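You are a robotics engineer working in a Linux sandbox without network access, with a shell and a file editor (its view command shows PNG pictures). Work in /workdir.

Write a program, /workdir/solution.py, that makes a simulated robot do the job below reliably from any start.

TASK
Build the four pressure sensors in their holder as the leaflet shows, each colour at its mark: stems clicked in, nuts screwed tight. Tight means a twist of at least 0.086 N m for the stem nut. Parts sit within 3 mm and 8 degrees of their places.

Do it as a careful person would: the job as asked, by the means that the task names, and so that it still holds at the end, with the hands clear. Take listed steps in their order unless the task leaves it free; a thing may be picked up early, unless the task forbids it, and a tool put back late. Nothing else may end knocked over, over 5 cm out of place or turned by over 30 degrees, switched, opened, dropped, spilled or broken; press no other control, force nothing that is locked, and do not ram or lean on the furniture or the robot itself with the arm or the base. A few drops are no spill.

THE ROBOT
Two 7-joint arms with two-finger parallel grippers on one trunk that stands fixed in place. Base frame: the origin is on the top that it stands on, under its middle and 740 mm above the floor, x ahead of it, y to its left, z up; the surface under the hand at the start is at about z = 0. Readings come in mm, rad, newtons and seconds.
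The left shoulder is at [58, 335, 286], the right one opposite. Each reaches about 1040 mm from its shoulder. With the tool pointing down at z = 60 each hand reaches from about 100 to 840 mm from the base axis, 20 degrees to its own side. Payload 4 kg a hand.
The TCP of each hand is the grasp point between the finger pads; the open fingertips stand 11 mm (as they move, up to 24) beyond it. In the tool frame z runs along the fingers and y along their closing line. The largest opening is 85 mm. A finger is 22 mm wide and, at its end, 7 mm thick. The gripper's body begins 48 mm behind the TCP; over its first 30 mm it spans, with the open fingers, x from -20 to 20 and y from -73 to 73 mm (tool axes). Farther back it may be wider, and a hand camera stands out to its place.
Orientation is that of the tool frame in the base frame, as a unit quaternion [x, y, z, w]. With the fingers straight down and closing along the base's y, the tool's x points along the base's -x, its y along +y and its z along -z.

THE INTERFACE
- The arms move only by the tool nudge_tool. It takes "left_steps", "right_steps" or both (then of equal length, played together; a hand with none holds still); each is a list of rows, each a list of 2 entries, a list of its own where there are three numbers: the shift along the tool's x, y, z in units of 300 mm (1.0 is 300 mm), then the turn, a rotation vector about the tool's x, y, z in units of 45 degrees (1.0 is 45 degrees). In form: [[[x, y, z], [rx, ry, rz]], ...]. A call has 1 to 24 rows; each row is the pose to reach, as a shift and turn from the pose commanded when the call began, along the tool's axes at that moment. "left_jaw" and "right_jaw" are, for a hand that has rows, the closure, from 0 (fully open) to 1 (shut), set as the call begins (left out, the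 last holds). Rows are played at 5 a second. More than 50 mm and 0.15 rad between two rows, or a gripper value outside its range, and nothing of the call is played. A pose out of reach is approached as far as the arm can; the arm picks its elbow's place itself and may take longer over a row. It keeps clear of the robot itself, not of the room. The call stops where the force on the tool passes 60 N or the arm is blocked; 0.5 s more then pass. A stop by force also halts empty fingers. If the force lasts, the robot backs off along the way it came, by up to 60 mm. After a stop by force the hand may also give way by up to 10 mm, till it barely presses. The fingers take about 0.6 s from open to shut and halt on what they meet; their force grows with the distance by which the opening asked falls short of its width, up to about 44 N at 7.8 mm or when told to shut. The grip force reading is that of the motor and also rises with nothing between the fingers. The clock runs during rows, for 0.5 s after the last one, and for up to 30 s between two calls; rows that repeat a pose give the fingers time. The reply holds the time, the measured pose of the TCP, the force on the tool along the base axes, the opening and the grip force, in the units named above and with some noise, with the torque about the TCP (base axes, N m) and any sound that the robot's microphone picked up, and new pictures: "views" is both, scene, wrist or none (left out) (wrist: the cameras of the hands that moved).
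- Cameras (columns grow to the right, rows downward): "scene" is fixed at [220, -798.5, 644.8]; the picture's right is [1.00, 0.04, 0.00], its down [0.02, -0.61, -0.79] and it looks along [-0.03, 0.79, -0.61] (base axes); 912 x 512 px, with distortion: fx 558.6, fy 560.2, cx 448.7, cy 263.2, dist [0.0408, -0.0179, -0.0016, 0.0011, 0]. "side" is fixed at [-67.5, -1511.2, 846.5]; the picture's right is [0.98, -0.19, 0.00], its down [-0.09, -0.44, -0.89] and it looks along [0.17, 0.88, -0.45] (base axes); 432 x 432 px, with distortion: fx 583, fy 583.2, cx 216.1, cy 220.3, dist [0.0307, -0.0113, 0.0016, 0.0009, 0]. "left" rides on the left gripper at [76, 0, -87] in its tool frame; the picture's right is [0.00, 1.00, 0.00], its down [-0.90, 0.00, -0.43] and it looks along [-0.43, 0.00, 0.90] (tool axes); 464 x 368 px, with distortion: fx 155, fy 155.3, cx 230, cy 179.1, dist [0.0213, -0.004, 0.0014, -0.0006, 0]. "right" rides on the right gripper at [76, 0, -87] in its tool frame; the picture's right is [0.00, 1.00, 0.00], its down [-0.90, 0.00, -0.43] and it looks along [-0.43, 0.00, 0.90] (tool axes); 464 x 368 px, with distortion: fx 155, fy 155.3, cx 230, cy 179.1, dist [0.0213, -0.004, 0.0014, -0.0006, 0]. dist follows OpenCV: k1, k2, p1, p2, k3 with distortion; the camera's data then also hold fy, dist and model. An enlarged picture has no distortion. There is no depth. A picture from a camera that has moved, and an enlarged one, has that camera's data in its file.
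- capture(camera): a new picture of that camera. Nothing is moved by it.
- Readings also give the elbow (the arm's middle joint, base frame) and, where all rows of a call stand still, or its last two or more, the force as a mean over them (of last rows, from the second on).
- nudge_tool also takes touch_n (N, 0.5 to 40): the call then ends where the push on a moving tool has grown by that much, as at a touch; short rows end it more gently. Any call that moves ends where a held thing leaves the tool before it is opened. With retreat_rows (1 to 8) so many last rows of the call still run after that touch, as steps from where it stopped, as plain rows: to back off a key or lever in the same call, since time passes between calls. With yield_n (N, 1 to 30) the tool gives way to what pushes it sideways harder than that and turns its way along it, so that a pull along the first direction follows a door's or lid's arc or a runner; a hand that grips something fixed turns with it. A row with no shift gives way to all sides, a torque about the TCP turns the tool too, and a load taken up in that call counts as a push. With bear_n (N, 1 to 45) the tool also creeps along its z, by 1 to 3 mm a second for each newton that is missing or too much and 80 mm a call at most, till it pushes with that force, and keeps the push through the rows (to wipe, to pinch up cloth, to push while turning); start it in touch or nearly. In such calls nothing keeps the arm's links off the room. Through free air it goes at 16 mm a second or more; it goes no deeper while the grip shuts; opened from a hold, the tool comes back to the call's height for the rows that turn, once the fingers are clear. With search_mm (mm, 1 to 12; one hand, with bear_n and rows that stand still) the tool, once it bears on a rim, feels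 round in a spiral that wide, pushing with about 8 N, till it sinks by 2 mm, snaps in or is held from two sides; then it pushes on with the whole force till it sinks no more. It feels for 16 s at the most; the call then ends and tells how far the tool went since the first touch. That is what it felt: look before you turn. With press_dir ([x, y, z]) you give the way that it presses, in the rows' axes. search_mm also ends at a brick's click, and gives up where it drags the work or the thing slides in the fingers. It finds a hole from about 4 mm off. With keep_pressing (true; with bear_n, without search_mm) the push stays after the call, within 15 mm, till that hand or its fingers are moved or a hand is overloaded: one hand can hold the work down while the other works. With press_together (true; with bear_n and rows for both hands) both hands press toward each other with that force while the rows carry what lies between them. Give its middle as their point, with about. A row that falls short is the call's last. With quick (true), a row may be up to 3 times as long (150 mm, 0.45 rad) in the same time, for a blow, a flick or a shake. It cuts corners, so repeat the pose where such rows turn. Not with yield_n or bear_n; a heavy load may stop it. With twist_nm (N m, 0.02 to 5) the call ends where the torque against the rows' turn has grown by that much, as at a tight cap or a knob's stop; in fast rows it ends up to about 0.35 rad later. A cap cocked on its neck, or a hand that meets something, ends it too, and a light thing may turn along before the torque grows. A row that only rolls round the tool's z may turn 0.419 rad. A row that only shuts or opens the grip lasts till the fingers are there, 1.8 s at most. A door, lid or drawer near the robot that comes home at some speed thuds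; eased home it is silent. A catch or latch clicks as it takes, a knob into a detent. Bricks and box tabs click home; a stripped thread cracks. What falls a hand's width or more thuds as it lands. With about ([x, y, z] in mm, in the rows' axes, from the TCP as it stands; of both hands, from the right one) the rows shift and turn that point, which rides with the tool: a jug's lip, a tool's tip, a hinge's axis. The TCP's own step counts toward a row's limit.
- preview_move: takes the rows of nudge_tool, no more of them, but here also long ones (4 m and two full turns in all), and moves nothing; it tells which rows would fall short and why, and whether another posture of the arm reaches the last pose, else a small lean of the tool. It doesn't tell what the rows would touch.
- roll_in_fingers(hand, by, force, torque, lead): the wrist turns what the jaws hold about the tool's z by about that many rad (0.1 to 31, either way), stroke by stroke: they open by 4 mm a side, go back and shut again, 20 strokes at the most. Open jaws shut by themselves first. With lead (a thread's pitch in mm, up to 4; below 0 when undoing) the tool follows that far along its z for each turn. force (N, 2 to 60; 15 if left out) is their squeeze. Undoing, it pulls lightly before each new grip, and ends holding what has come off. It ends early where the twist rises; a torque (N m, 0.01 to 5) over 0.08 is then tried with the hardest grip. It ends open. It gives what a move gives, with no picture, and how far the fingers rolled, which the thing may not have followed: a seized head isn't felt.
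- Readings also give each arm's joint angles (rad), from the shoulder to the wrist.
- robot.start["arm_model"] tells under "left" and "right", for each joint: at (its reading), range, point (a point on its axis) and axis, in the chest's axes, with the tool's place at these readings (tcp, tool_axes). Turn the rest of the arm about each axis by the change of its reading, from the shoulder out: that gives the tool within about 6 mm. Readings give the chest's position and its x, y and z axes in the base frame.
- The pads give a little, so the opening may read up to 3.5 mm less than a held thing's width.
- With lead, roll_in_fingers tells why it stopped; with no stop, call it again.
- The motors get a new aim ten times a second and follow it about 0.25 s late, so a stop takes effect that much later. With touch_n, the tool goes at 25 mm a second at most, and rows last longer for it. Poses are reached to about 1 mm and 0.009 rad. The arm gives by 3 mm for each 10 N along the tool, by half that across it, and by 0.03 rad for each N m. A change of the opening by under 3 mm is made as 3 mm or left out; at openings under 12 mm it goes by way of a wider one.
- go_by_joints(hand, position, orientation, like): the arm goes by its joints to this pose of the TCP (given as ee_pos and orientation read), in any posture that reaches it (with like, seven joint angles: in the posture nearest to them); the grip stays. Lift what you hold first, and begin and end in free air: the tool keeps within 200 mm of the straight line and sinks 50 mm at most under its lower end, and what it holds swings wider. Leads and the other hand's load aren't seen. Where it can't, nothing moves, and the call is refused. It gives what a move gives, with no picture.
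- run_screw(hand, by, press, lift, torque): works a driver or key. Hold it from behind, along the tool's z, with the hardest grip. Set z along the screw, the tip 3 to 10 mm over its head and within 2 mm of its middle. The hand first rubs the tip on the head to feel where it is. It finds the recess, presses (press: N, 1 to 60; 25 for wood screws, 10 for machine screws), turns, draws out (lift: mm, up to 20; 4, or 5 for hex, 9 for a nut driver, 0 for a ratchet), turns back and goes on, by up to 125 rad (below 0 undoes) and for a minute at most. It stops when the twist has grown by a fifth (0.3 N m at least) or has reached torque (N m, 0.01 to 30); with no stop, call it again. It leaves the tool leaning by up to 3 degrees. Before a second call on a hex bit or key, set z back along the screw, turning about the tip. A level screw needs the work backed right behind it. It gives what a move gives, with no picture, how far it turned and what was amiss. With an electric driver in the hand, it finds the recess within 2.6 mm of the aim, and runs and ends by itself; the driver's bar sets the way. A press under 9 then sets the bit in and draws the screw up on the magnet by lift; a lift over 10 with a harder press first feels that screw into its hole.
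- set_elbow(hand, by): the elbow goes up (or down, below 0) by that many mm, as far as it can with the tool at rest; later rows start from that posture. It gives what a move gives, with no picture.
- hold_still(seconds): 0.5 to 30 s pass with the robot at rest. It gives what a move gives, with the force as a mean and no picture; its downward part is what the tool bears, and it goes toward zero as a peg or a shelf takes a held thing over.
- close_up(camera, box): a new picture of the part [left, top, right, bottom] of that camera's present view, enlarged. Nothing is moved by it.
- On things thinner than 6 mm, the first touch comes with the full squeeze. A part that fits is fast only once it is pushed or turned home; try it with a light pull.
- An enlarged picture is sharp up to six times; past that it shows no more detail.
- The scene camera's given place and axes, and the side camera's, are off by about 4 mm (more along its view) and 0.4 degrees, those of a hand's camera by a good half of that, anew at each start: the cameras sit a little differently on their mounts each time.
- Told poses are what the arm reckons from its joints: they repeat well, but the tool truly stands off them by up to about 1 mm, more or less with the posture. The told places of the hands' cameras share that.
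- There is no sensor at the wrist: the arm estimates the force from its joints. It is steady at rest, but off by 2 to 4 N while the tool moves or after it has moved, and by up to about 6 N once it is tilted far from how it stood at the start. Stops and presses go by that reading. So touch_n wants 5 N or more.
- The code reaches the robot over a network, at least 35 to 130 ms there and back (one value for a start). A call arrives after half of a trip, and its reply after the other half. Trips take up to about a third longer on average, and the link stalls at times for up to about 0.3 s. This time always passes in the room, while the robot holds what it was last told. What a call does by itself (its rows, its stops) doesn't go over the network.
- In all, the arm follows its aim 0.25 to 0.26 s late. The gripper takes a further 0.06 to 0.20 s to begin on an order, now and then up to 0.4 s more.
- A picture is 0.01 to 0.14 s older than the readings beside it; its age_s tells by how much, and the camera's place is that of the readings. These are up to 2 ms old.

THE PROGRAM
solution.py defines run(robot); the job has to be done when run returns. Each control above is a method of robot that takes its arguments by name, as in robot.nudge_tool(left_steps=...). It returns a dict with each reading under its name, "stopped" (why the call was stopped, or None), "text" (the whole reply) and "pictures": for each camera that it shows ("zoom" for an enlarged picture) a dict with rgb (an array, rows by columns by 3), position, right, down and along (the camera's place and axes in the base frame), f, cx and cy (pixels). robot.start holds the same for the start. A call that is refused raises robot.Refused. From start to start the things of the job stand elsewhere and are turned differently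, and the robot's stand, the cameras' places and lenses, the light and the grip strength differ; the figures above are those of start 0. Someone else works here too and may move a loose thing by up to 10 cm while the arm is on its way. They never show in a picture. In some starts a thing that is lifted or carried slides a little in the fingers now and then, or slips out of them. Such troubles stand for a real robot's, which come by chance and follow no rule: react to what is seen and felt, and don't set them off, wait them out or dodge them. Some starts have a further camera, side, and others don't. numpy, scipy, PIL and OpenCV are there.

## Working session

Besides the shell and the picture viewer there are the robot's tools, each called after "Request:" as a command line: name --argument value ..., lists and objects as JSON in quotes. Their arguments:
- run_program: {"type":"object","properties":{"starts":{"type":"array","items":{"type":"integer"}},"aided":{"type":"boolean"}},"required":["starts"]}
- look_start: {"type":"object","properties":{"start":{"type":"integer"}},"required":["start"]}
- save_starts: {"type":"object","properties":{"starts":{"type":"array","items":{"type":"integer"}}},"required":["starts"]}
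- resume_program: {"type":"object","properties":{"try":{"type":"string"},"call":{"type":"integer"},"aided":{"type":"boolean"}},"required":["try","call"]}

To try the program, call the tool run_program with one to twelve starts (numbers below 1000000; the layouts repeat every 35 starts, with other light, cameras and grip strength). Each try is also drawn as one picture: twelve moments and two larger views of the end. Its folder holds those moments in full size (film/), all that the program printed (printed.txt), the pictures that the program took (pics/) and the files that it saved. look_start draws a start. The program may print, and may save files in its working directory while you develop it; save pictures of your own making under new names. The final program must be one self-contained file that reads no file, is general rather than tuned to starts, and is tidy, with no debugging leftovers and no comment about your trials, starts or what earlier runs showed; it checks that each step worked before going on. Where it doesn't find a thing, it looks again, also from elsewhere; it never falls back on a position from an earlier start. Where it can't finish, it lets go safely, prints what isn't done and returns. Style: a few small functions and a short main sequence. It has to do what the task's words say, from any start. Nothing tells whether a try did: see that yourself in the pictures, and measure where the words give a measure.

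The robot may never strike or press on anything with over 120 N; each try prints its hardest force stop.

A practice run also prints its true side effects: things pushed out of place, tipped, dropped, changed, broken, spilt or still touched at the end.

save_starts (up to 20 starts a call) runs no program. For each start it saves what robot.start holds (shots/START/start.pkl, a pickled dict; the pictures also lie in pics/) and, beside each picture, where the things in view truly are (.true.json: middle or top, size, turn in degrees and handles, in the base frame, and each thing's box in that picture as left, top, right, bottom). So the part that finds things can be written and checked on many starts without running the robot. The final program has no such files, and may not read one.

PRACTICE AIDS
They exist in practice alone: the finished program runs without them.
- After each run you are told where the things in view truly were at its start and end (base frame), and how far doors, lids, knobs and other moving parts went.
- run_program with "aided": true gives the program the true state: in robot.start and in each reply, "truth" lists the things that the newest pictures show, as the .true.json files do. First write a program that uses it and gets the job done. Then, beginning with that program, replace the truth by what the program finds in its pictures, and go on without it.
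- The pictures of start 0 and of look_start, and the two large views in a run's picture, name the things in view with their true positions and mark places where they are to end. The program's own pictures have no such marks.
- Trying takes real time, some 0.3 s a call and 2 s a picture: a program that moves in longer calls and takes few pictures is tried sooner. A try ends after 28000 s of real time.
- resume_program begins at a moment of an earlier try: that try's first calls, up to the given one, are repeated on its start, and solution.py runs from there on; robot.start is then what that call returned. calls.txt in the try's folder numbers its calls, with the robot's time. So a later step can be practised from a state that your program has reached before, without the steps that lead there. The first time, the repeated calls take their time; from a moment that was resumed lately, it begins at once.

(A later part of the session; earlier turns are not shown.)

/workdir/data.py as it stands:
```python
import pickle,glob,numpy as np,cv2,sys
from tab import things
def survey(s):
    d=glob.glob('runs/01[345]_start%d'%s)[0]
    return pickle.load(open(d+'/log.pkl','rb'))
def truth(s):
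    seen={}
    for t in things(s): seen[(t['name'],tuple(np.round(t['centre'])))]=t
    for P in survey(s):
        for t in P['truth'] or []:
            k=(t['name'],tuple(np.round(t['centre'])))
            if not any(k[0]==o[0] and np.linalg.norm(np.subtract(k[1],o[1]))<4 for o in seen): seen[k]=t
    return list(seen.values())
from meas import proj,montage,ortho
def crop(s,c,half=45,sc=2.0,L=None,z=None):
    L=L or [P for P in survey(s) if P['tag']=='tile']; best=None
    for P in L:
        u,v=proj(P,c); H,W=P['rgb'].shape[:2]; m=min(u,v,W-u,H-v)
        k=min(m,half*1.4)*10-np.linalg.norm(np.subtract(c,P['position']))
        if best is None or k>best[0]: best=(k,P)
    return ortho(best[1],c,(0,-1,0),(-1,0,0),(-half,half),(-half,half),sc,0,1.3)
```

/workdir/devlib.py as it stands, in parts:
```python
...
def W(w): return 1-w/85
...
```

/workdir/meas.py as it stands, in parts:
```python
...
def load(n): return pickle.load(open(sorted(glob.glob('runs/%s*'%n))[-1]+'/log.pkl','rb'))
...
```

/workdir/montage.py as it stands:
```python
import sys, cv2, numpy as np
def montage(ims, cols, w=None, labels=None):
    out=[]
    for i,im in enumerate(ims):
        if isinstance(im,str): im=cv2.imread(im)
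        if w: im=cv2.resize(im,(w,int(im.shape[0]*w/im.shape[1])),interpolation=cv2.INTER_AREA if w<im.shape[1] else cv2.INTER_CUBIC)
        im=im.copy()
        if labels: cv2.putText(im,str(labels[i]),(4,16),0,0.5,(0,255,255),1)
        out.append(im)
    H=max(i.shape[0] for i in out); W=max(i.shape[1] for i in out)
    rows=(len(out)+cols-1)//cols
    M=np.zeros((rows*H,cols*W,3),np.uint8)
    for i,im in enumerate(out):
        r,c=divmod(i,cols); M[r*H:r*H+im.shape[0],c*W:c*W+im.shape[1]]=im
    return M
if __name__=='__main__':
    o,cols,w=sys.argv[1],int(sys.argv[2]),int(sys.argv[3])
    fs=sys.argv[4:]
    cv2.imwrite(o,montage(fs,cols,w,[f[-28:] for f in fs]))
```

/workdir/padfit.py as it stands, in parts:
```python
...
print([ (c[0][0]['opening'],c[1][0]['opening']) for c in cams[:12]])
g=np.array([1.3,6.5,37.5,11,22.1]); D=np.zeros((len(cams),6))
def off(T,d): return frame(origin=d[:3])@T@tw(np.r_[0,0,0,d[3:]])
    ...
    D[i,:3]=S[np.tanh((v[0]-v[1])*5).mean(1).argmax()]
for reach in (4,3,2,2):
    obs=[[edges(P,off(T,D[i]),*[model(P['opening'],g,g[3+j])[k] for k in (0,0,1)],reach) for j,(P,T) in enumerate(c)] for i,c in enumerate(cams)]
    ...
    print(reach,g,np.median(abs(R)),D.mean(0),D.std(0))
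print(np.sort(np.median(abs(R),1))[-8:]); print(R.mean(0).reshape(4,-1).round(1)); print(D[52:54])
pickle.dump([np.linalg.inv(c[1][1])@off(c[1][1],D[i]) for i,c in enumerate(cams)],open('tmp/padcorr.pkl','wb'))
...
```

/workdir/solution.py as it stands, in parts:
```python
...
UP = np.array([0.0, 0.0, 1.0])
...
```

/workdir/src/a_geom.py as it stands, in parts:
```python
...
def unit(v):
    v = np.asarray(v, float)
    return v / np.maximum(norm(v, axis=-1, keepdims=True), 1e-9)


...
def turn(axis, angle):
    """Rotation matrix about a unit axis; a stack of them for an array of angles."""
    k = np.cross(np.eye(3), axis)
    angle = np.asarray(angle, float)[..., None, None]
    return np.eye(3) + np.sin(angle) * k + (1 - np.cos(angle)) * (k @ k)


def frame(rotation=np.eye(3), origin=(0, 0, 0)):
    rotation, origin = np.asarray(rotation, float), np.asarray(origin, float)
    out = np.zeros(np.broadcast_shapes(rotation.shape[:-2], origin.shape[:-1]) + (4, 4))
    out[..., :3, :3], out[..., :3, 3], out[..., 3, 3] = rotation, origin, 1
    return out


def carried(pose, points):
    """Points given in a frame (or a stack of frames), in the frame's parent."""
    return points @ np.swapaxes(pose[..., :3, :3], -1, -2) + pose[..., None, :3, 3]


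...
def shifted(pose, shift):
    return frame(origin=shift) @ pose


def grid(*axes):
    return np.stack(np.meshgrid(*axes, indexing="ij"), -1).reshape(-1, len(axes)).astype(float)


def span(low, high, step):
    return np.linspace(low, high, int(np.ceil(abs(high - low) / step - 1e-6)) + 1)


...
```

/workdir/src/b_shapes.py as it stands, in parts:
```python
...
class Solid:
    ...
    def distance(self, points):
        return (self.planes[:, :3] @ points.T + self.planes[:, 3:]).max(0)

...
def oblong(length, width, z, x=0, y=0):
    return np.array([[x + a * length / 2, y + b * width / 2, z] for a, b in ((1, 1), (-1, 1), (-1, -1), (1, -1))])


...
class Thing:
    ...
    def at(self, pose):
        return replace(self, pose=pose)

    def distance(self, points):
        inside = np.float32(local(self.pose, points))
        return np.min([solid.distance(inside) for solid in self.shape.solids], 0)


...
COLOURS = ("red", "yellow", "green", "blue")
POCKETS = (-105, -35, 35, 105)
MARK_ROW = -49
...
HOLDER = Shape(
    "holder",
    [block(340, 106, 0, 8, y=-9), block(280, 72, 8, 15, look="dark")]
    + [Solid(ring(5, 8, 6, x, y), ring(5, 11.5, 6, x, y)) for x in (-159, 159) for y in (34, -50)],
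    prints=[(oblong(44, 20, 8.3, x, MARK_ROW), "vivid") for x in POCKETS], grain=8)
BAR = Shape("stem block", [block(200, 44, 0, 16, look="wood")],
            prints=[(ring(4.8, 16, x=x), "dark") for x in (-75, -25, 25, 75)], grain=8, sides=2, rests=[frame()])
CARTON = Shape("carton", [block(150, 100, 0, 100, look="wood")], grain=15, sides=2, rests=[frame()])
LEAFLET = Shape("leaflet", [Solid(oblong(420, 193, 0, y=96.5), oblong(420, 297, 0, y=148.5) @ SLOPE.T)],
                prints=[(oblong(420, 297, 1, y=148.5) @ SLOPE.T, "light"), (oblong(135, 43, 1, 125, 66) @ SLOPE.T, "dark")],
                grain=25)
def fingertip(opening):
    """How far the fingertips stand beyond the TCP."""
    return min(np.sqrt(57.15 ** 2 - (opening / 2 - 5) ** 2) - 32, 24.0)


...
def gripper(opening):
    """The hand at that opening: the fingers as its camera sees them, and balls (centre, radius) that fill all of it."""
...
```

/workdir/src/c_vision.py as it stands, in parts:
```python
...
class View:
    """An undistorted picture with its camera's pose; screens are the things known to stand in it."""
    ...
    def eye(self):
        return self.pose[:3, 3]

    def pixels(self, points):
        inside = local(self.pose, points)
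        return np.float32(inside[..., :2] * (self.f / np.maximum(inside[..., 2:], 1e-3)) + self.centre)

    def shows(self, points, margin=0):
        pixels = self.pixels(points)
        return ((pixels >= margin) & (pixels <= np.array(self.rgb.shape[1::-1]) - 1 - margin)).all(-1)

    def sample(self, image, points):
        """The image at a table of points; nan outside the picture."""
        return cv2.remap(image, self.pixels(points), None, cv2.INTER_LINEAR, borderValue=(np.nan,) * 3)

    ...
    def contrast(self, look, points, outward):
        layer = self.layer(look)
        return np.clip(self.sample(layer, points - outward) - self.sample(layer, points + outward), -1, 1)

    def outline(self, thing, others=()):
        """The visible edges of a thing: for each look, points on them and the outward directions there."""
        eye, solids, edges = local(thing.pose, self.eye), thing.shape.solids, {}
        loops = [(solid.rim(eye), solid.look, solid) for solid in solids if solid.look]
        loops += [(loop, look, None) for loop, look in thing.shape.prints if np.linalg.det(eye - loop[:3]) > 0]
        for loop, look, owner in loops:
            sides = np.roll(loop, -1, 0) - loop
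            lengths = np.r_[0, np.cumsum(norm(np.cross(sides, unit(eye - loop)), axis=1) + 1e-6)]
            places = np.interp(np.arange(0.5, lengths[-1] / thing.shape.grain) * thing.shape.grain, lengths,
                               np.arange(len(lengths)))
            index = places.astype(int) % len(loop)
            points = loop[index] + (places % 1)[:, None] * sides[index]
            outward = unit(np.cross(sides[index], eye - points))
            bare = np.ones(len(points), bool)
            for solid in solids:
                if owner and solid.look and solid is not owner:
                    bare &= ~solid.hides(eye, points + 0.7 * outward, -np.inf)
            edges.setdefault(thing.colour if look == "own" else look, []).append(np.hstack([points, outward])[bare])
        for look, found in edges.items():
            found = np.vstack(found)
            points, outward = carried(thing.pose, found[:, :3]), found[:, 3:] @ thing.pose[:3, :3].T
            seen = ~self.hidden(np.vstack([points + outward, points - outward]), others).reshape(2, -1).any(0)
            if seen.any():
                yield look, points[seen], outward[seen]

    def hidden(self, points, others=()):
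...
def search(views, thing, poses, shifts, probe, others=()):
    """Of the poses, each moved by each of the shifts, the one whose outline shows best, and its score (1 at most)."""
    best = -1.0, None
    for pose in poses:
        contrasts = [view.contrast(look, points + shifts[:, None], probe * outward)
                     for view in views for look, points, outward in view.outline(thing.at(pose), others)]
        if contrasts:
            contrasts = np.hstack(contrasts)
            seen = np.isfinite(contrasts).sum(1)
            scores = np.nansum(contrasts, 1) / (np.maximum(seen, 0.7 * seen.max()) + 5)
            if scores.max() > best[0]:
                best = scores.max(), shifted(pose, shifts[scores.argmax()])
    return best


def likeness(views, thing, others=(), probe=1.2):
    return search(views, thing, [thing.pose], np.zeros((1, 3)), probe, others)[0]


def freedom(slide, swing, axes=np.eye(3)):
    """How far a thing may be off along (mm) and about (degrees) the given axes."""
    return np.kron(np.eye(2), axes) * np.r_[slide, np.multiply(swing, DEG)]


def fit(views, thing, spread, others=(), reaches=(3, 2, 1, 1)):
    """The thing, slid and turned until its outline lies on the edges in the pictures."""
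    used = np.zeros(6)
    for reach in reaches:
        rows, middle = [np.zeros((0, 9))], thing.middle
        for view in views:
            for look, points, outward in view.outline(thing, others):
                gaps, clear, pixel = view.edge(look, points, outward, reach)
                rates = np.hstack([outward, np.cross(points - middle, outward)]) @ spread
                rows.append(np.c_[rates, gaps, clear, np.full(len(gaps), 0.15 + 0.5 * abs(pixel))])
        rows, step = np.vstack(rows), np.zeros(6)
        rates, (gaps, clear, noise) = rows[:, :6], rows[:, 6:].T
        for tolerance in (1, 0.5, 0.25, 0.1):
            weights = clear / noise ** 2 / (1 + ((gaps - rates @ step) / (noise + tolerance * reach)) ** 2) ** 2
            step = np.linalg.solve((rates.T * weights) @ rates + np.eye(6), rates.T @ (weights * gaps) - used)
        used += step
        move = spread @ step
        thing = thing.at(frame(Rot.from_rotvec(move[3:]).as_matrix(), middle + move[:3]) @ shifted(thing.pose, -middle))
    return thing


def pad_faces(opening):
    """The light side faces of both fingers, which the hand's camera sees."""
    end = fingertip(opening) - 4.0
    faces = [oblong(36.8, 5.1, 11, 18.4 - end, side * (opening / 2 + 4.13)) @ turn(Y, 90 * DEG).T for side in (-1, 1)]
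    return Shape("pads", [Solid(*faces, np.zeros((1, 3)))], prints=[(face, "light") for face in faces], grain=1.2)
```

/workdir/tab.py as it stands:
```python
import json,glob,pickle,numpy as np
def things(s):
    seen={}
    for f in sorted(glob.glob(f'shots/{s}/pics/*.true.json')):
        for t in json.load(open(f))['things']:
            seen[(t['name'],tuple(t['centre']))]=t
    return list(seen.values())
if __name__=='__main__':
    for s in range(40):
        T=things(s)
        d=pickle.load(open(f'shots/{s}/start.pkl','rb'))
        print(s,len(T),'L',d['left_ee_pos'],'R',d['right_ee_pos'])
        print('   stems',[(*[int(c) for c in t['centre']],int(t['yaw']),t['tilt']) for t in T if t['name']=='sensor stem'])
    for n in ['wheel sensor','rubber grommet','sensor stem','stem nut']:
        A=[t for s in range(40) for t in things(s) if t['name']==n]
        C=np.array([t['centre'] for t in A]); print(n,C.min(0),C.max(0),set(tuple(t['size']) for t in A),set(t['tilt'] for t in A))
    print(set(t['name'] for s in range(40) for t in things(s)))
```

```bash
cd /workdir && python3 - <<'EOF'
s=open('src/b_shapes.py').read()
s=s.replace("return min(np.sqrt(57.15 ** 2 - (opening / 2 - 5) ** 2) - 32, 24.0)","return np.sqrt(57.15 ** 2 - (opening / 2 - 6) ** 2) - 32.8")
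open('src/b_shapes.py','w').write(s)
s=open('src/c_vision.py').read()
s=s.replace("fingertip(opening) - 4.0\n","fingertip(opening) - 4.06\n")
s=s.replace('''        """The visible edges of a thing: for each look, points on them and the outward directions there."""''','''        """A thing's edges, look by look: points on them, the outward directions there, and which are in sight."""''')
s=s.replace('''            if seen.any():
                yield look, points[seen], outward[seen]
''','''            if len(points):
                yield look, points, outward, seen
''')
s=s.replace('''        contrasts = [view.contrast(look, points + shifts[:, None], probe * outward)
                     for view in views for look, points, outward in view.outline(thing.at(pose), others)]''','''        contrasts = [np.where(seen, view.contrast(look, points + shifts[:, None], probe * outward), np.nan)
                     for view in views for look, points, outward, seen in view.outline(thing.at(pose), others)]''')
s=s.replace('''            seen = np.isfinite(contrasts).sum(1)
            scores = np.nansum(contrasts, 1) / (np.maximum(seen, 0.7 * seen.max()) + 5)
''','''            scores = np.nansum(contrasts, 1) / np.maximum(np.isfinite(contrasts).sum(1), 0.6 * contrasts.shape[1])
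''')
s=s.replace("for look, points, outward in view.outline(thing, others):","for look, points, outward, seen in view.outline(thing, others):").replace("gaps, clear, np.full","gaps, clear * seen, np.full")
s+='''

def calibrate(views, tool, opening):
    """What has to be added to the told pose of a hand's camera for the fingers to show where they are."""
    pads = Thing(pad_faces(opening), tool)
    pose = search(views, pads, [tool], grid(*[span(-8, 8, 0.8)] * 3), 0.6)[1]
    pads = fit(views, pads.at(pose), freedom([3] * 3, [0.6] * 3), reaches=(0.8, 0.5, 0.3, 0.3))
    return inv(views[0].pose) @ tool @ inv(pads.pose) @ views[0].pose
'''
open('src/c_vision.py','w').write(s)
EOF
cat > src/d_scene.py <<'EOF'


# ---------------------------------------------------------------- finding things

LEVEL = freedom([10, 10, 1], [0.3, 0.3, 10])
TABLE = ((-60, 1200), (-780, 780))


def patches(views, look, known, area=TABLE, height=8, step=3):
    """Connected groups of places at that height that have the look and are not covered by a known thing."""
    axes = [span(*limits, step) for limits in area]
    cells = grid(*axes, [height]).reshape(len(axes[0]), -1, 3)
    marked = np.zeros(cells.shape[:2], bool)
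    for view in views:
        layer = view.layer(look)
        if look == "dark":
            width = int(30 * view.f / view.eye[2]) | 1
            layer = cv2.morphologyEx(layer, cv2.MORPH_TOPHAT, np.ones((width, width))) / 4
        found = view.sample(layer, cells) > 0.5
        found[found] = (unit(view.eye - cells[found])[:, 2] > 0.6) & ~view.hidden(cells[found], known)
        marked |= found
    marked = cv2.morphologyEx(np.uint8(marked), cv2.MORPH_CLOSE, np.ones((3, 3)))
    count, labels = cv2.connectedComponents(marked)
    stout = cv2.erode(marked, np.ones((2, 2))) > 0
    return [cells[labels == label] for label in np.unique(labels[stout])]


def best_views(views, point, count=3):
    """The steepest views of a point, one for each place of a camera."""
    showing = sorted((view for view in views if view.shows(point) and not view.hidden(point[None])[0]),
                     key=lambda view: (-round(unit(view.eye - point)[2], 2), not view.shows(point, 30)))
    return [view for i, view in enumerate(showing) if all(norm(view.eye - v.eye) > 10 for v in showing[:i])][:count]


def support(things, place):
    """The height of what is under a place."""
    column = grid([place[0]], [place[1]], np.arange(0.5, 26))
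    return max([0] + [z + 0.5 for thing in things for z in column[thing.distance(column) < 0, 2]])


def turnings(shape, rest, step):
    period = 2 * np.pi / (shape.sides if abs(rest[2, 2]) > 0.99 else 1)
    return frame(turn(UP, span(0, period, step)[:-1])) @ rest


def find_part(views, part, others, area=TABLE):
    """The score and pose of the best match of a part within an area."""
    shape, best = part.shape, (0.0, None)
    alike = [other for other in others if other.shape is not HOLDER
             and (part.colour in (other.colour, "dark") or other.shape in (LEAFLET, CARTON))]
    groups = [cells for cells in patches(views, part.colour, alike, area) if len(cells) < 600]
    for rest in shape.rests:
        size = np.ptp(carried(rest, shape.corners)[:, :2], axis=0).max()
        for cells in groups:
            place = cells.mean(0)
            if norm(np.ptp(cells, axis=0)) > 0.45 * size:
                near = [other for other in others if other.distance(place[None])[0] < 60 + other.shape.height]
                poses = shifted(turnings(shape, rest, 9 / size), [*place[:2], support(near, place)])
                found = search(best_views(views, place), part, poses, cells - place, 3, near)
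                best = max(best, found, key=lambda match: match[0])
        if best[0] > 0.7:
            break
    return best


def find_holder(views):
    """The holder, by its row of four marks."""
    marks = [cells.mean(0) for colour in COLOURS for cells in patches(views, colour, []) if 30 < len(cells) < 220]
    holder, best = Thing(HOLDER), (0.45, None)
    for first, last in permutations(marks, 2):
        if abs(norm(last - first) - np.ptp(POCKETS)) < 20:
            place, yaw = (first + last) / 2, np.arctan2(*(last - first)[1::-1])
            if min(norm(mark - (2 * first + last) / 3) for mark in marks) < 20:
                poses = frame(turn(UP, yaw + span(-3, 3, 1.5) * DEG), place) @ frame(origin=[0, -MARK_ROW, -8])
                seeing = best_views(views, first, 1) + best_views(views, last, 1)
                found = search(seeing, holder, poses, grid(span(-12, 12, 2), span(-12, 12, 2), [0]), 2)
                best = max(best, found, key=lambda match: match[0])
    return None if best[1] is None else fit(views, holder.at(best[1]), LEVEL)


def mark_colours(views, holder):
    """Each colour's pocket, as its place along the holder."""
    def amount(colour, x):
        spots = carried(holder.pose, grid([x - 18, x + 18], span(-6, 6, 3) + MARK_ROW, [8.3]))
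        return sum(np.nansum(view.sample(view.layer(colour), spots[None])) for view in views)

    amounts = {(colour, x): amount(colour, x) for colour in COLOURS for x in POCKETS}
    return dict(max((list(zip(COLOURS, order)) for order in permutations(POCKETS)),
                    key=lambda pairs: sum(map(amounts.get, pairs))))


def find_leaflet(views, holder):
    """The leaflet, which stands behind the holder and faces it."""
    leaflet = Thing(LEAFLET)
    poses = holder.pose @ frame(turn(UP, span(-40, 40, 3) * DEG), [0, 170, 0])
    shifts = grid(span(-360, 360, 10), span(-160, 160, 10), [0]) @ holder.pose[:3, :3].T
    return fit(views, leaflet.at(search(views, leaflet, poses, shifts, 9)[1]), 3 * LEVEL, reaches=(10, 6, 4))


def find_wooden(views, shape, known):
    """The stem block or the carton, if it shows."""
    thing, best, step = Thing(shape), (0.35, None), shape.grain / 2
    for cells in patches(views, "wood", known, height=0.8 * shape.height, step=step):
        place = cells.mean(0) * [1, 1, 0]
        if len(cells) * step ** 2 > 3000:
            poses = shifted(turnings(shape, frame(), 2 * step / shape.radius), place)
            found = search(best_views(views, place), thing, poses, cells * [1, 1, 0] - place, step, known)
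            best = max(best, found, key=lambda match: match[0])
    return None if best[1] is None else fit(views, thing.at(best[1]), LEVEL, known, reaches=(2 * step, step, step / 2))
EOF
cat > lib.py <<'EOF'
import glob as _g
for _f in sorted(_g.glob('/workdir/src/*.py')): exec(compile(open(_f).read(),_f,'exec'))
import pickle,time,sys
from data import survey as survey_log,truth
from montage import montage
np.set_printoptions(precision=2,suppress=True,linewidth=170)
def draw(view,things,sc=2,others=(),at=None,half=None):
    im=cv2.resize(np.uint8(view.rgb[...,::-1]),None,fx=sc,fy=sc,interpolation=cv2.INTER_CUBIC)
    for t in things:
        if t is None or t.pose is None: continue
        for look,p,o,seen in view.outline(t,[x for x in others if x is not t]):
            for (u,v),k in zip(view.pixels(p),seen):
                if abs(u)<5000 and abs(v)<5000: cv2.circle(im,(int(((u+.5)*sc-.5)*16),int(((v+.5)*sc-.5)*16)),16,(255,255,0) if k else (255,0,255),-1,cv2.LINE_AA,4)
    if at is not None:
        u,v=view.pixels(np.array(at,float)); im=cv2.getRectSubPix(im,(2*half,2*half),(float(u*sc),float(v*sc)))
    return im
def load_views(s):
    L=survey_log(s); corr={}
    for h in ('left','right'):
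        P=[P for P in L if P['tag']=='pads' and P['hand']==h][1]
        corr[h]=calibrate([View(P)],frame(P['R'],P['p']),P['opening'])
    V={k:[View(P,corr[P['hand']],[Thing(gripper(85)[0],frame(P['R'],P['p']))]) for P in L if P['tag']==k] for k in('wide','tile')}
    return V['wide'],V['tile'],corr
NAMES={'sensor':'wheel sensor','stem':'sensor stem','grommet':'rubber grommet','nut':'stem nut'}
EOF
cat > t_fix.py <<'EOF'
from lib import *
C=pickle.load(open('tmp/padcorr.pkl','rb'));ims=[]
for s in eval(sys.argv[1]):
    t0=time.time(); W,T,corr=load_views(s); t1=time.time()
    d=inv(C[2*s+1])@corr['right']
    h=find_holder(T); t2=time.time(); l=find_leaflet(W,h); t3=time.time(); b=find_wooden(T,BAR,[l]); t4=time.time(); c=find_wooden(W,CARTON,[l,b]); t5=time.time()
    f=lambda t,V,p=2:None if t is None else (t.pose[:3,3].round(1).tolist(),round(np.arctan2(t.pose[1,0],t.pose[0,0])/DEG,1).item(),round(float(likeness(best_views(V,t.middle),t,probe=p)),2))
    print(s,f(h,T),list(mark_colours(T,h).values())==list(POCKETS),f(l,W,6),f(b,T),f(c,W,6),np.diff([t0,t1,t2,t3,t4,t5]).round(1))
    ims+=[draw(v,[h,l,b,c],1.4) for v in W[1:2]+W[-1:]]
cv2.imwrite('tmp/m1.png',montage(ims[:6],3))
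EOF
python3 t_fix.py "[6,19,28]"
```

```text
6 ([278.4, 69.3, 4.3], -90.4, 0.67) True ([377.4, 146.0, 6.5], -79.5, 0.72) ([315.1, -258.3, 2.3], 60.9, 0.91) None [0.3 0.7 1.  0.9 0.3]
19 ([180.8, 21.3, 2.1], 89.3, 0.71) False ([167.0, 38.3, 0.2], 117.9, -1.0) ([264.1, -254.9, 0.5], 87.4, 0.62) None [0.3 0.7 1.  0.9 0.3]
28 ([530.0, 29.6, 0.7], -0.1, 0.68) True ([530.3, 194.7, 3.6], -1.9, 0.98) ([820.5, 19.8, -1.2], -0.0, 0.93) None [0.2 1.1 1.7 1.  0.2]
```

```bash
cd /workdir && python3 - <<'EOF'
from lib import *
C=pickle.load(open('tmp/padcorr.pkl','rb'))
for s in (6,19,28,0,1):
    W,T,corr=load_views(s)
    for i,h in enumerate(('left','right')):
        print(s,h,C[2*s+i][:3,3],Rot.from_matrix(C[2*s+i][:3,:3]).as_rotvec()*100,corr[h][:3,3],Rot.from_matrix(corr[h][:3,:3]).as_rotvec()*100)
W,T,corr=load_views(6); h=find_holder(T); b=find_wooden(T,BAR,[])
P=[P for P in survey_log(6) if P['tag']=='pads'][4]
cv2.imwrite('tmp/m1.png',montage([draw(T[9],[h,b]),draw(View(P,corr['right']),[Thing(pad_faces(P['opening']),frame(P['R'],P['p']))])],2))
EOF
```

```text
6 left [-3.22 -2.11 -4.05] [-0.26 -0.02  0.03] [-3.1  -1.93 -4.13] [-0.08 -0.09  0.19]
6 right [ 0.12 -0.63  1.63] [-0.33  0.32  0.06] [ 0.19  0.59 -0.77] [-0.23  0.28  0.18]
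19 left [-2.81  0.7  -0.13] [-0.07  0.13  0.17] [-2.83  1.33 -0.34] [0.45 0.12 0.1 ]
19 right [-0.73  0.05  3.61] [-0.07 -0.1  -0.09] [0.13 0.53 3.26] [ 0.29 -0.58  1.02]
28 left [-3.44  1.98  0.96] [-0.12 -0.04  0.14] [-3.07  1.45  1.52] [-0.36 -0.22  0.75]
28 right [-0.71 -1.66 -5.8 ] [ 0.48  0.3  -0.08] [-0.7  -1.78 -5.75] [0.45 0.32 0.04]
0 left [-1.64  0.99 -5.05] [ 0.2  -0.13 -0.06] [-1.49  1.81 -5.54] [ 0.85 -0.21  0.16]
0 right [-0.48  0.11 -1.25] [ 0.05 -0.32 -0.33] [ 0.87  1.55 -3.01] [ 0.85 -1.03  1.62]
1 left [-0.44 -0.36 -1.7 ] [-0.3  -0.1  -0.29] [-0.32  0.81 -2.07] [ 0.61 -0.14 -0.08]
1 right [ 1.33 -0.93 -5.56] [ 0.01 -0.2  -0.27] [ 1.3  -0.72 -5.54] [ 0.22 -0.24 -0.54]
```

View /workdir/tmp/m1.png

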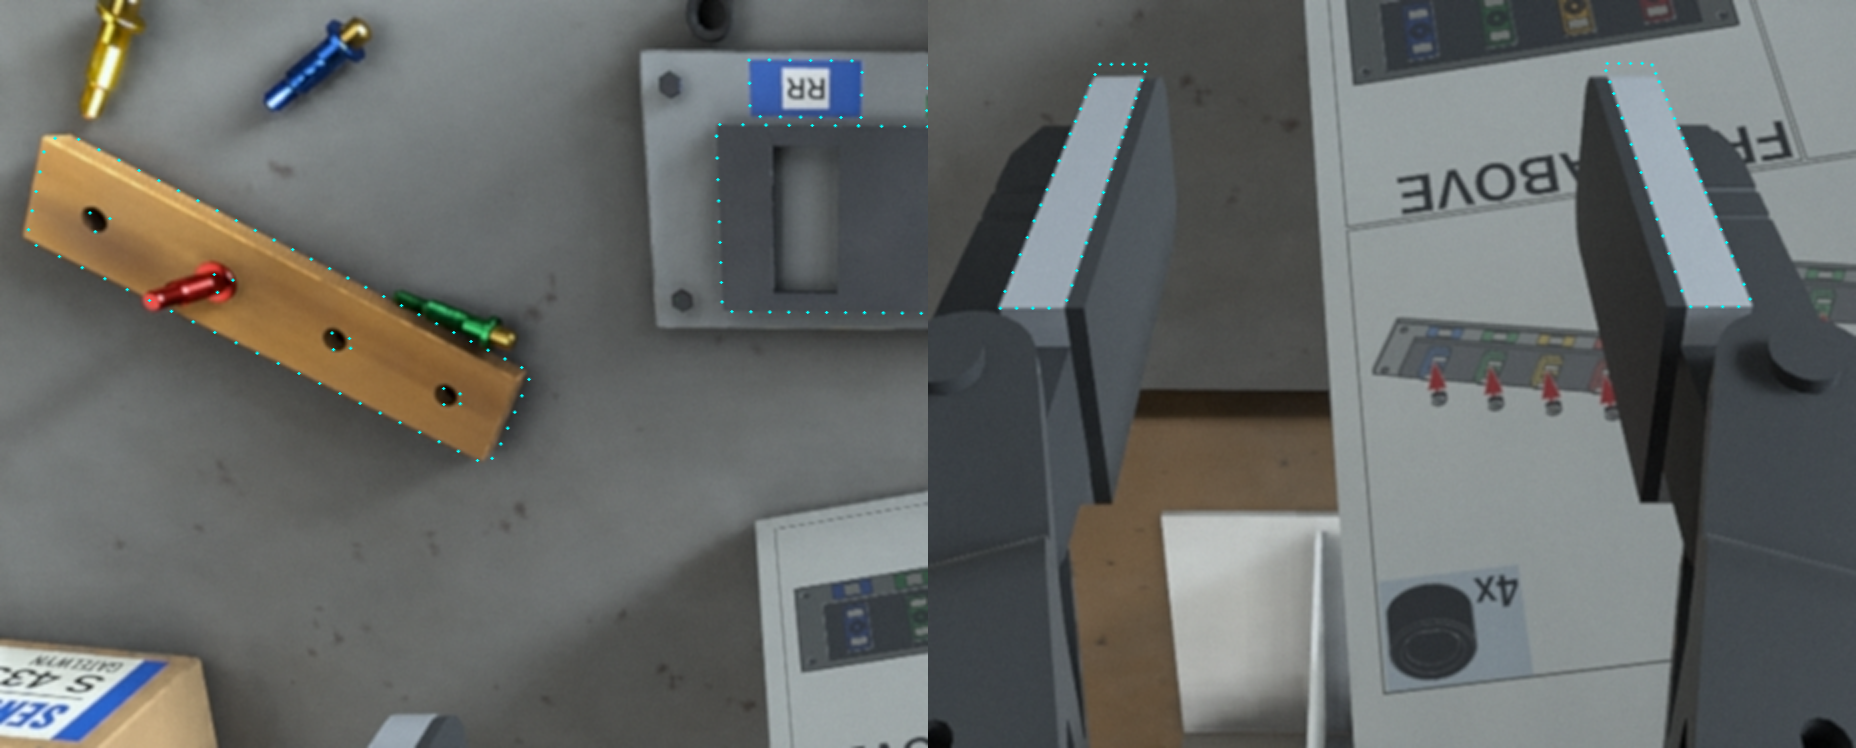

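```bash
cd /workdir && sed -i 's/^g=np.array(\[1.3,6.5,37.5,11,22.1\])/g=np.array([1.58,6.68,33.5,6.0,16.8])/; s/for reach in (4,3,2,2)/for reach in (6,6,4,3,2,2)/' padfit.py && sed -i 's/^print(np.sort/print(np.mean([[o[2] for o in ob] for ob in obs],0).round(1)); print(np.sort/' padfit.py && python3 padfit.py
```

```text
[(85.1, 45.3), (85.1, 45.3), (85.3, 45.1), (85.3, 45.1), (85.2, 45.2), (85.2, 45.2), (85.2, 45.3), (85.2, 45.3), (85.2, 45.2), (85.2, 45.2), (85.1, 45.2), (85.1, 45.2)]
6 [ 1.58   6.678 34.07   6.555 17.352] 0.12685852201567815 [ 0.216 -0.189  0.     0.059  0.022  0.01 ] [1.866 1.347 2.569 0.244 0.21  0.251]
6 [ 1.58   6.677 34.072  6.569 17.372] 0.12350991181011474 [ 0.209 -0.194  0.     0.061  0.026  0.011] [1.86  1.344 2.585 0.251 0.221 0.256]
4 [ 1.579  6.677 34.071  6.567 17.371] 0.1239048028769945 [ 0.206 -0.193  0.     0.063  0.026  0.012] [1.858 1.341 2.589 0.251 0.221 0.256]
3 [ 1.579  6.676 34.068  6.562 17.369] 0.12311226457273042 [ 0.206 -0.193  0.     0.063  0.026  0.012] [1.858 1.341 2.587 0.252 0.22  0.256]
2 [ 1.579  6.676 34.07   6.566 17.373] 0.12423505976027129 [ 0.205 -0.19   0.     0.065  0.025  0.015] [1.859 1.342 2.587 0.251 0.219 0.258]
2 [ 1.579  6.676 34.07   6.563 17.373] 0.12358230372421086 [ 0.206 -0.19   0.     0.065  0.024  0.014] [1.859 1.342 2.587 0.25  0.22  0.257]
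[[1.  1.  1.  1.  1.  1.  1.  1.  1.  1.  1.  1.  1.  1.  0.9 0.9 1.  1.  1.  1.  1.  0.9 1.  1.  1.  1.  1.  1.  1.  1.  1.  1.  1.  1.  1.  1.
  1.  1.  1.  1.  1.  1.  1.  1. ]
 [1.  1.  1.  1.  1.  1.  1.  1.  1.  1.  1.  1.  1.  1.  1.  1.  1.  1.  1.  1.  1.  1.  1.  1.  1.  1.  1.  1.  1.  1.  1.  1.  1.  1.  1.  1.
  1.  1.  1.  1.  1.  1.  1.  1. ]]
[0.185 0.201 0.207 0.213 0.215 0.217 0.294 0.298]
[[ 0.   0.   0.   0.   0.   0.   0.   0.  -0.1 -0.1 -0.2 -0.2 -0.2 -0.2 -0.  -0.1  0.1  0.1  0.1 -0.1 -0.1 -0.1]
 [-0.1 -0.1 -0.1 -0.1 -0.1 -0.1 -0.1 -0.1 -0.  -0.   0.   0.   0.   0.   0.1  0.1  0.   0.   0.1 -0.2 -0.2 -0.2]
 [-0.  -0.   0.   0.   0.   0.   0.   0.   0.1  0.  -0.  -0.  -0.  -0.   0.1  0.1 -0.   0.  -0.   0.1  0.1  0.1]
 [ 0.1  0.1  0.1  0.1  0.1  0.1  0.1  0.  -0.1 -0.1 -0.1 -0.1 -0.  -0.  -0.1 -0.1 -0.1 -0.  -0.1  0.1  0.1  0.1]]
[[ 2.364 -1.638 -2.156  0.059 -0.079 -0.007]
 [ 1.247  0.236  0.516  0.232  0.066 -0.297]]
[[ 1.     0.004  0.001  0.194]
 [-0.004  1.    -0.004 -1.063]
 [-0.001  0.004  1.    -0.564]
 [ 0.     0.     0.     1.   ]]
[[ 1.     0.003  0.001  0.235]
 [-0.003  1.    -0.002 -1.348]
 [-0.001  0.002  1.    -0.069]
 [ 0.     0.     0.     1.   ]]
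```

```bash
cd /workdir && python3 - <<'EOF'
s=open('src/c_vision.py').read()
s=s.replace("- 4.06\n","- 4.52\n").replace("oblong(36.8, 5.1, 11, 18.4 - end","oblong(34.07, 5.1, 11, 34.07 / 2 - end").replace("[0.6] * 3","[0.3] * 3")
open('src/c_vision.py','w').write(s)
s=open('lib.py').read()
s=s.replace('''        P=[P for P in L if P['tag']=='pads' and P['hand']==h][1]
        corr[h]=calibrate([View(P)],frame(P['R'],P['p']),P['opening'])
''','''        corr[h]=pickle.load(open('tmp/padcorr.pkl','rb'))[2*s+(h=='right')]
''')
open('lib.py','w').write(s)
EOF
python3 - <<'EOF'
from lib import *
C=pickle.load(open('tmp/padcorr.pkl','rb'));D=[]
for s in range(0,35,2):
    for i,h in enumerate(('left','right')):
        d=[]
        for P in [P for P in survey_log(s) if P['tag']=='pads' and P['hand']==h][:2]:
            tool=frame(P['R'],P['p']); v=View(P); c=calibrate([v],tool,P['opening']); E=inv(tool)@v.pose@c@inv(C[2*s+i])@inv(v.pose)@tool
            d+=[*E[:3,3],*Rot.from_matrix(E[:3,:3]).as_rotvec()*100]
        D.append(d)
D=np.array(D);print(D.mean(0),D.std(0),abs(D).max(0),sep='\n')
EOF
python3 t_fix.py "[6,19,28]"
```

```text
[-0.02  0.01 -0.07  0.01 -0.13  0.03  0.02 -0.    0.05  0.02  0.02  0.02]
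[0.06 0.04 0.27 0.06 0.13 0.1  0.05 0.01 0.42 0.04 0.11 0.09]
[0.11 0.11 1.56 0.17 0.4  0.26 0.13 0.02 2.44 0.11 0.26 0.36]
6 ([278.8, 68.9, 3.1], -90.3, 0.67) True ([377.8, 146.0, 5.0], -79.4, 0.72) ([315.4, -258.4, 0.9], 60.9, 0.93) None [0.  0.9 1.2 0.9 0.2]
19 ([181.6, 19.7, 1.0], 90.0, 0.72) False ([168.6, 35.9, 2.0], 117.3, -1.0) ([264.4, -256.4, 1.2], 88.1, 0.98) None [0.  0.7 1.  0.8 0.3]
28 ([529.7, 29.4, 0.4], -0.1, 0.68) True ([530.2, 195.2, 2.7], -1.8, 0.97) ([820.4, 19.7, -1.2], -0.1, 0.92) None [0.  1.1 2.1 0.8 0.2]
```

```bash
cd /workdir && python3 - <<'EOF'
s=open('src/c_vision.py').read()
a=s.index("        contrasts = [np.where(seen"); b=s.index("            if scores.max() > best[0]")
s=s[:a]+'''        edges = [(view.contrast(look, points + shifts[:, None], probe * outward), seen)
                 for view in views for look, points, outward, seen in view.outline(thing.at(pose), others)]
        if edges:
            contrasts, seen = map(np.hstack, zip(*edges))
            pictured = np.isfinite(contrasts)
            count = np.maximum(pictured[:, seen].sum(1), 0.6 * np.maximum(pictured.sum(1), len(seen) / len(views)))
            scores = np.nansum(contrasts[:, seen], 1) / count
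'''+s[b:]
a=s.index("    pose = search(views, pads"); b=s.index("    return inv(views[0].pose)")
s=s[:a]+'''    for shifts in grid(*[span(-9, 9, 0.8)] * 3), grid([0], [0], span(-5, 5, 0.2)):
        pose = search(views, pads, [pads.pose], shifts @ tool[:3, :3].T, 0.6)[1]
        pads = fit(views, pads.at(frame(tool[:3, :3], pose[:3, 3])), freedom([3] * 3, [0.3] * 3), reaches=(0.8, 0.5, 0.3))
'''+s[b:]
open('src/c_vision.py','w').write(s)
s=open('src/d_scene.py').read()
s=s.replace("freedom([10, 10, 1], [0.3, 0.3, 10])","freedom([10, 10, 0], [0, 0, 10])")
a=s.index("def best_views"); b=s.index("def support")
s=s[:a]+'''def best_views(views, points, count=3):
    """The views that show any of the points, from so many camera places, the steepest first."""
    points = np.reshape(points, (-1, 3))
    showing = [view for view in views if view.shows(points).any() and not view.hidden(points).all()]
    slopes = [unit(view.eye - points.mean(0))[2] for view in showing]
    places = sorted({tuple(view.eye.round(-1)): slope for view, slope in zip(showing, slopes)}.values())[-count:]
    return [view for view, slope in zip(showing, slopes) if slope > places[0] - 0.002]


'''+s[b:]
s=s.replace("seeing = best_views(views, first, 1) + best_views(views, last, 1)","seeing = best_views(views, [first, place, last], 1)")
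open('src/d_scene.py','w').write(s)
EOF
python3 - <<'EOF'
from lib import *
ims=[]
for s,c in ((6,(550,-440)),(19,(575,-490))):
    W,T,corr=load_views(s)
    for z in (80,100):
        for v in W[1:3]:
            G=grid(np.arange(120,-120,-.55)+c[0],np.arange(120,-120,-.55)+c[1],[z]).reshape(437,437,3)
            im=np.uint8(np.nan_to_num(v.sample(v.rgb,G)))[...,::-1].copy()
            for k in range(0,241,20): q=int(k/.55); im[q::999,::4]=255; im[::4,q::999]=255
            ims.append(im)
cv2.imwrite('tmp/m1.png',montage(ims,4))
EOF
```

```text
(no output)
```

View /workdir/tmp/m1.png

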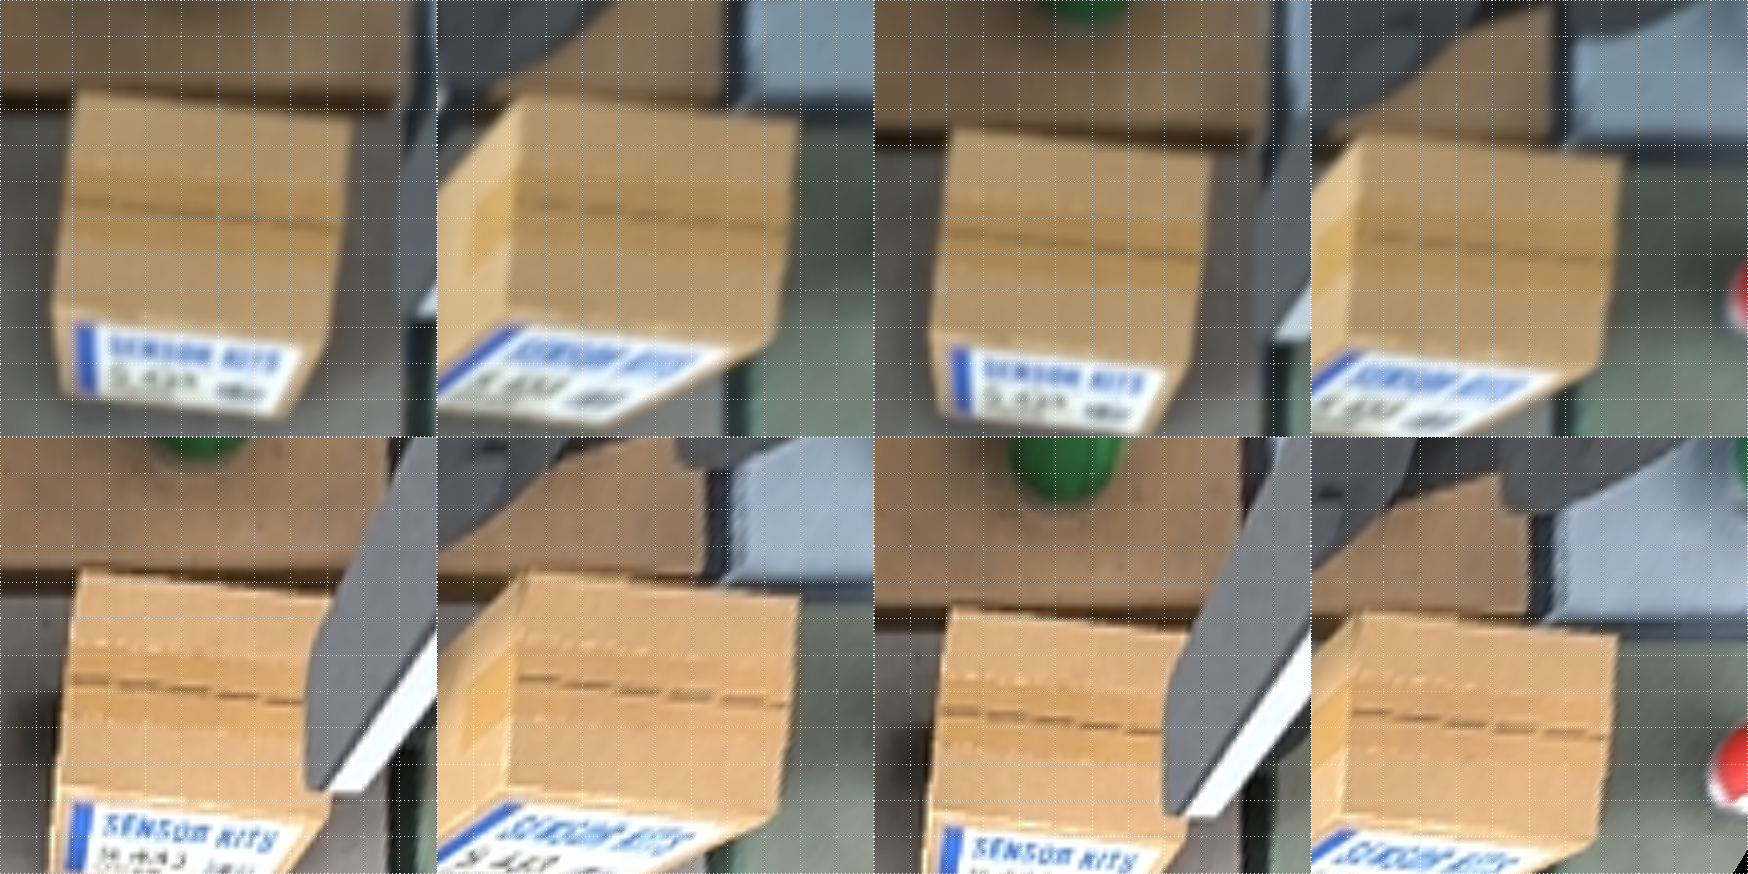

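```bash
cd /workdir && cat >> lib.py <<'EOF'
def scene(s):
    S={x.name:x for x in (SENSOR,STEM,NUT,GROMMET,HOLDER,BAR,CARTON,LEAFLET)}
    return [Thing(S[n],p,c) for n,p,c in pickle.load(open('tmp/scene%d.pkl'%s,'rb'))]
EOF
python3 - <<'EOF'
from lib import *
ims=[]
for s,name in ((20,'dark holder'),(26,'yellow sensor'),(13,'red sensor')):
    W,T,corr=load_views(s); t=[t for t in scene(s) if str(t)==name][0]
    for v in best_views(T,t.middle):
        print(s,v.eye,[(l,int(seen.sum()),round(float(np.nanmean(v.contrast(l,p[None],2*o))),2)) for l,p,o,seen in v.outline(t)])
    ims.append(draw(v,[t],2.5,at=t.middle,half=200)); w=View.__new__(View); w.__dict__=dict(v.__dict__); w.rgb=np.dstack([v.layer('vivid')]*3)*255; ims.append(draw(w,[t],2.5,at=t.middle,half=200))
cv2.imwrite('tmp/m1.png',montage(ims[::2]+ims[1::2],3))
EOF
```

```text
20 [ 256.27 -382.28  435.44] [('dark', 76, 0.06), ('vivid', 56, 0.86)]
20 [233.98 -32.17 435.54] [('dark', 84, -0.03), ('vivid', 63, 0.97)]
26 [232.54 328.36 440.26] [('yellow', 40, 0.3), ('plain', 26, 0.8), ('dark', 7, 1.0)]
26 [232.54 328.36 440.26] [('yellow', 40, 0.39), ('plain', 26, 0.81), ('dark', 7, 1.0)]
26 [234.15 -30.06 436.48] [('yellow', 40, 0.54), ('plain', 26, 0.05), ('dark', 7, 0.64)]
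26 [234.15 -30.06 436.48] [('yellow', 40, 0.39), ('plain', 26, 0.1), ('dark', 7, 0.65)]
13 [233.41 329.69 435.14] [('red', 40, -0.1), ('plain', 26, -0.02), ('dark', 7, 0.39)]
13 [233.41 329.69 435.14] [('red', 40, -0.03), ('plain', 26, -0.03), ('dark', 7, 0.39)]
13 [235.08 -30.56 436.98] [('red', 40, 0.98), ('plain', 26, 1.0), ('dark', 7, 1.0)]
13 [235.08 -30.56 437.08] [('red', 40, 0.98), ('plain', 26, 0.99), ('dark', 7, 1.0)]
```

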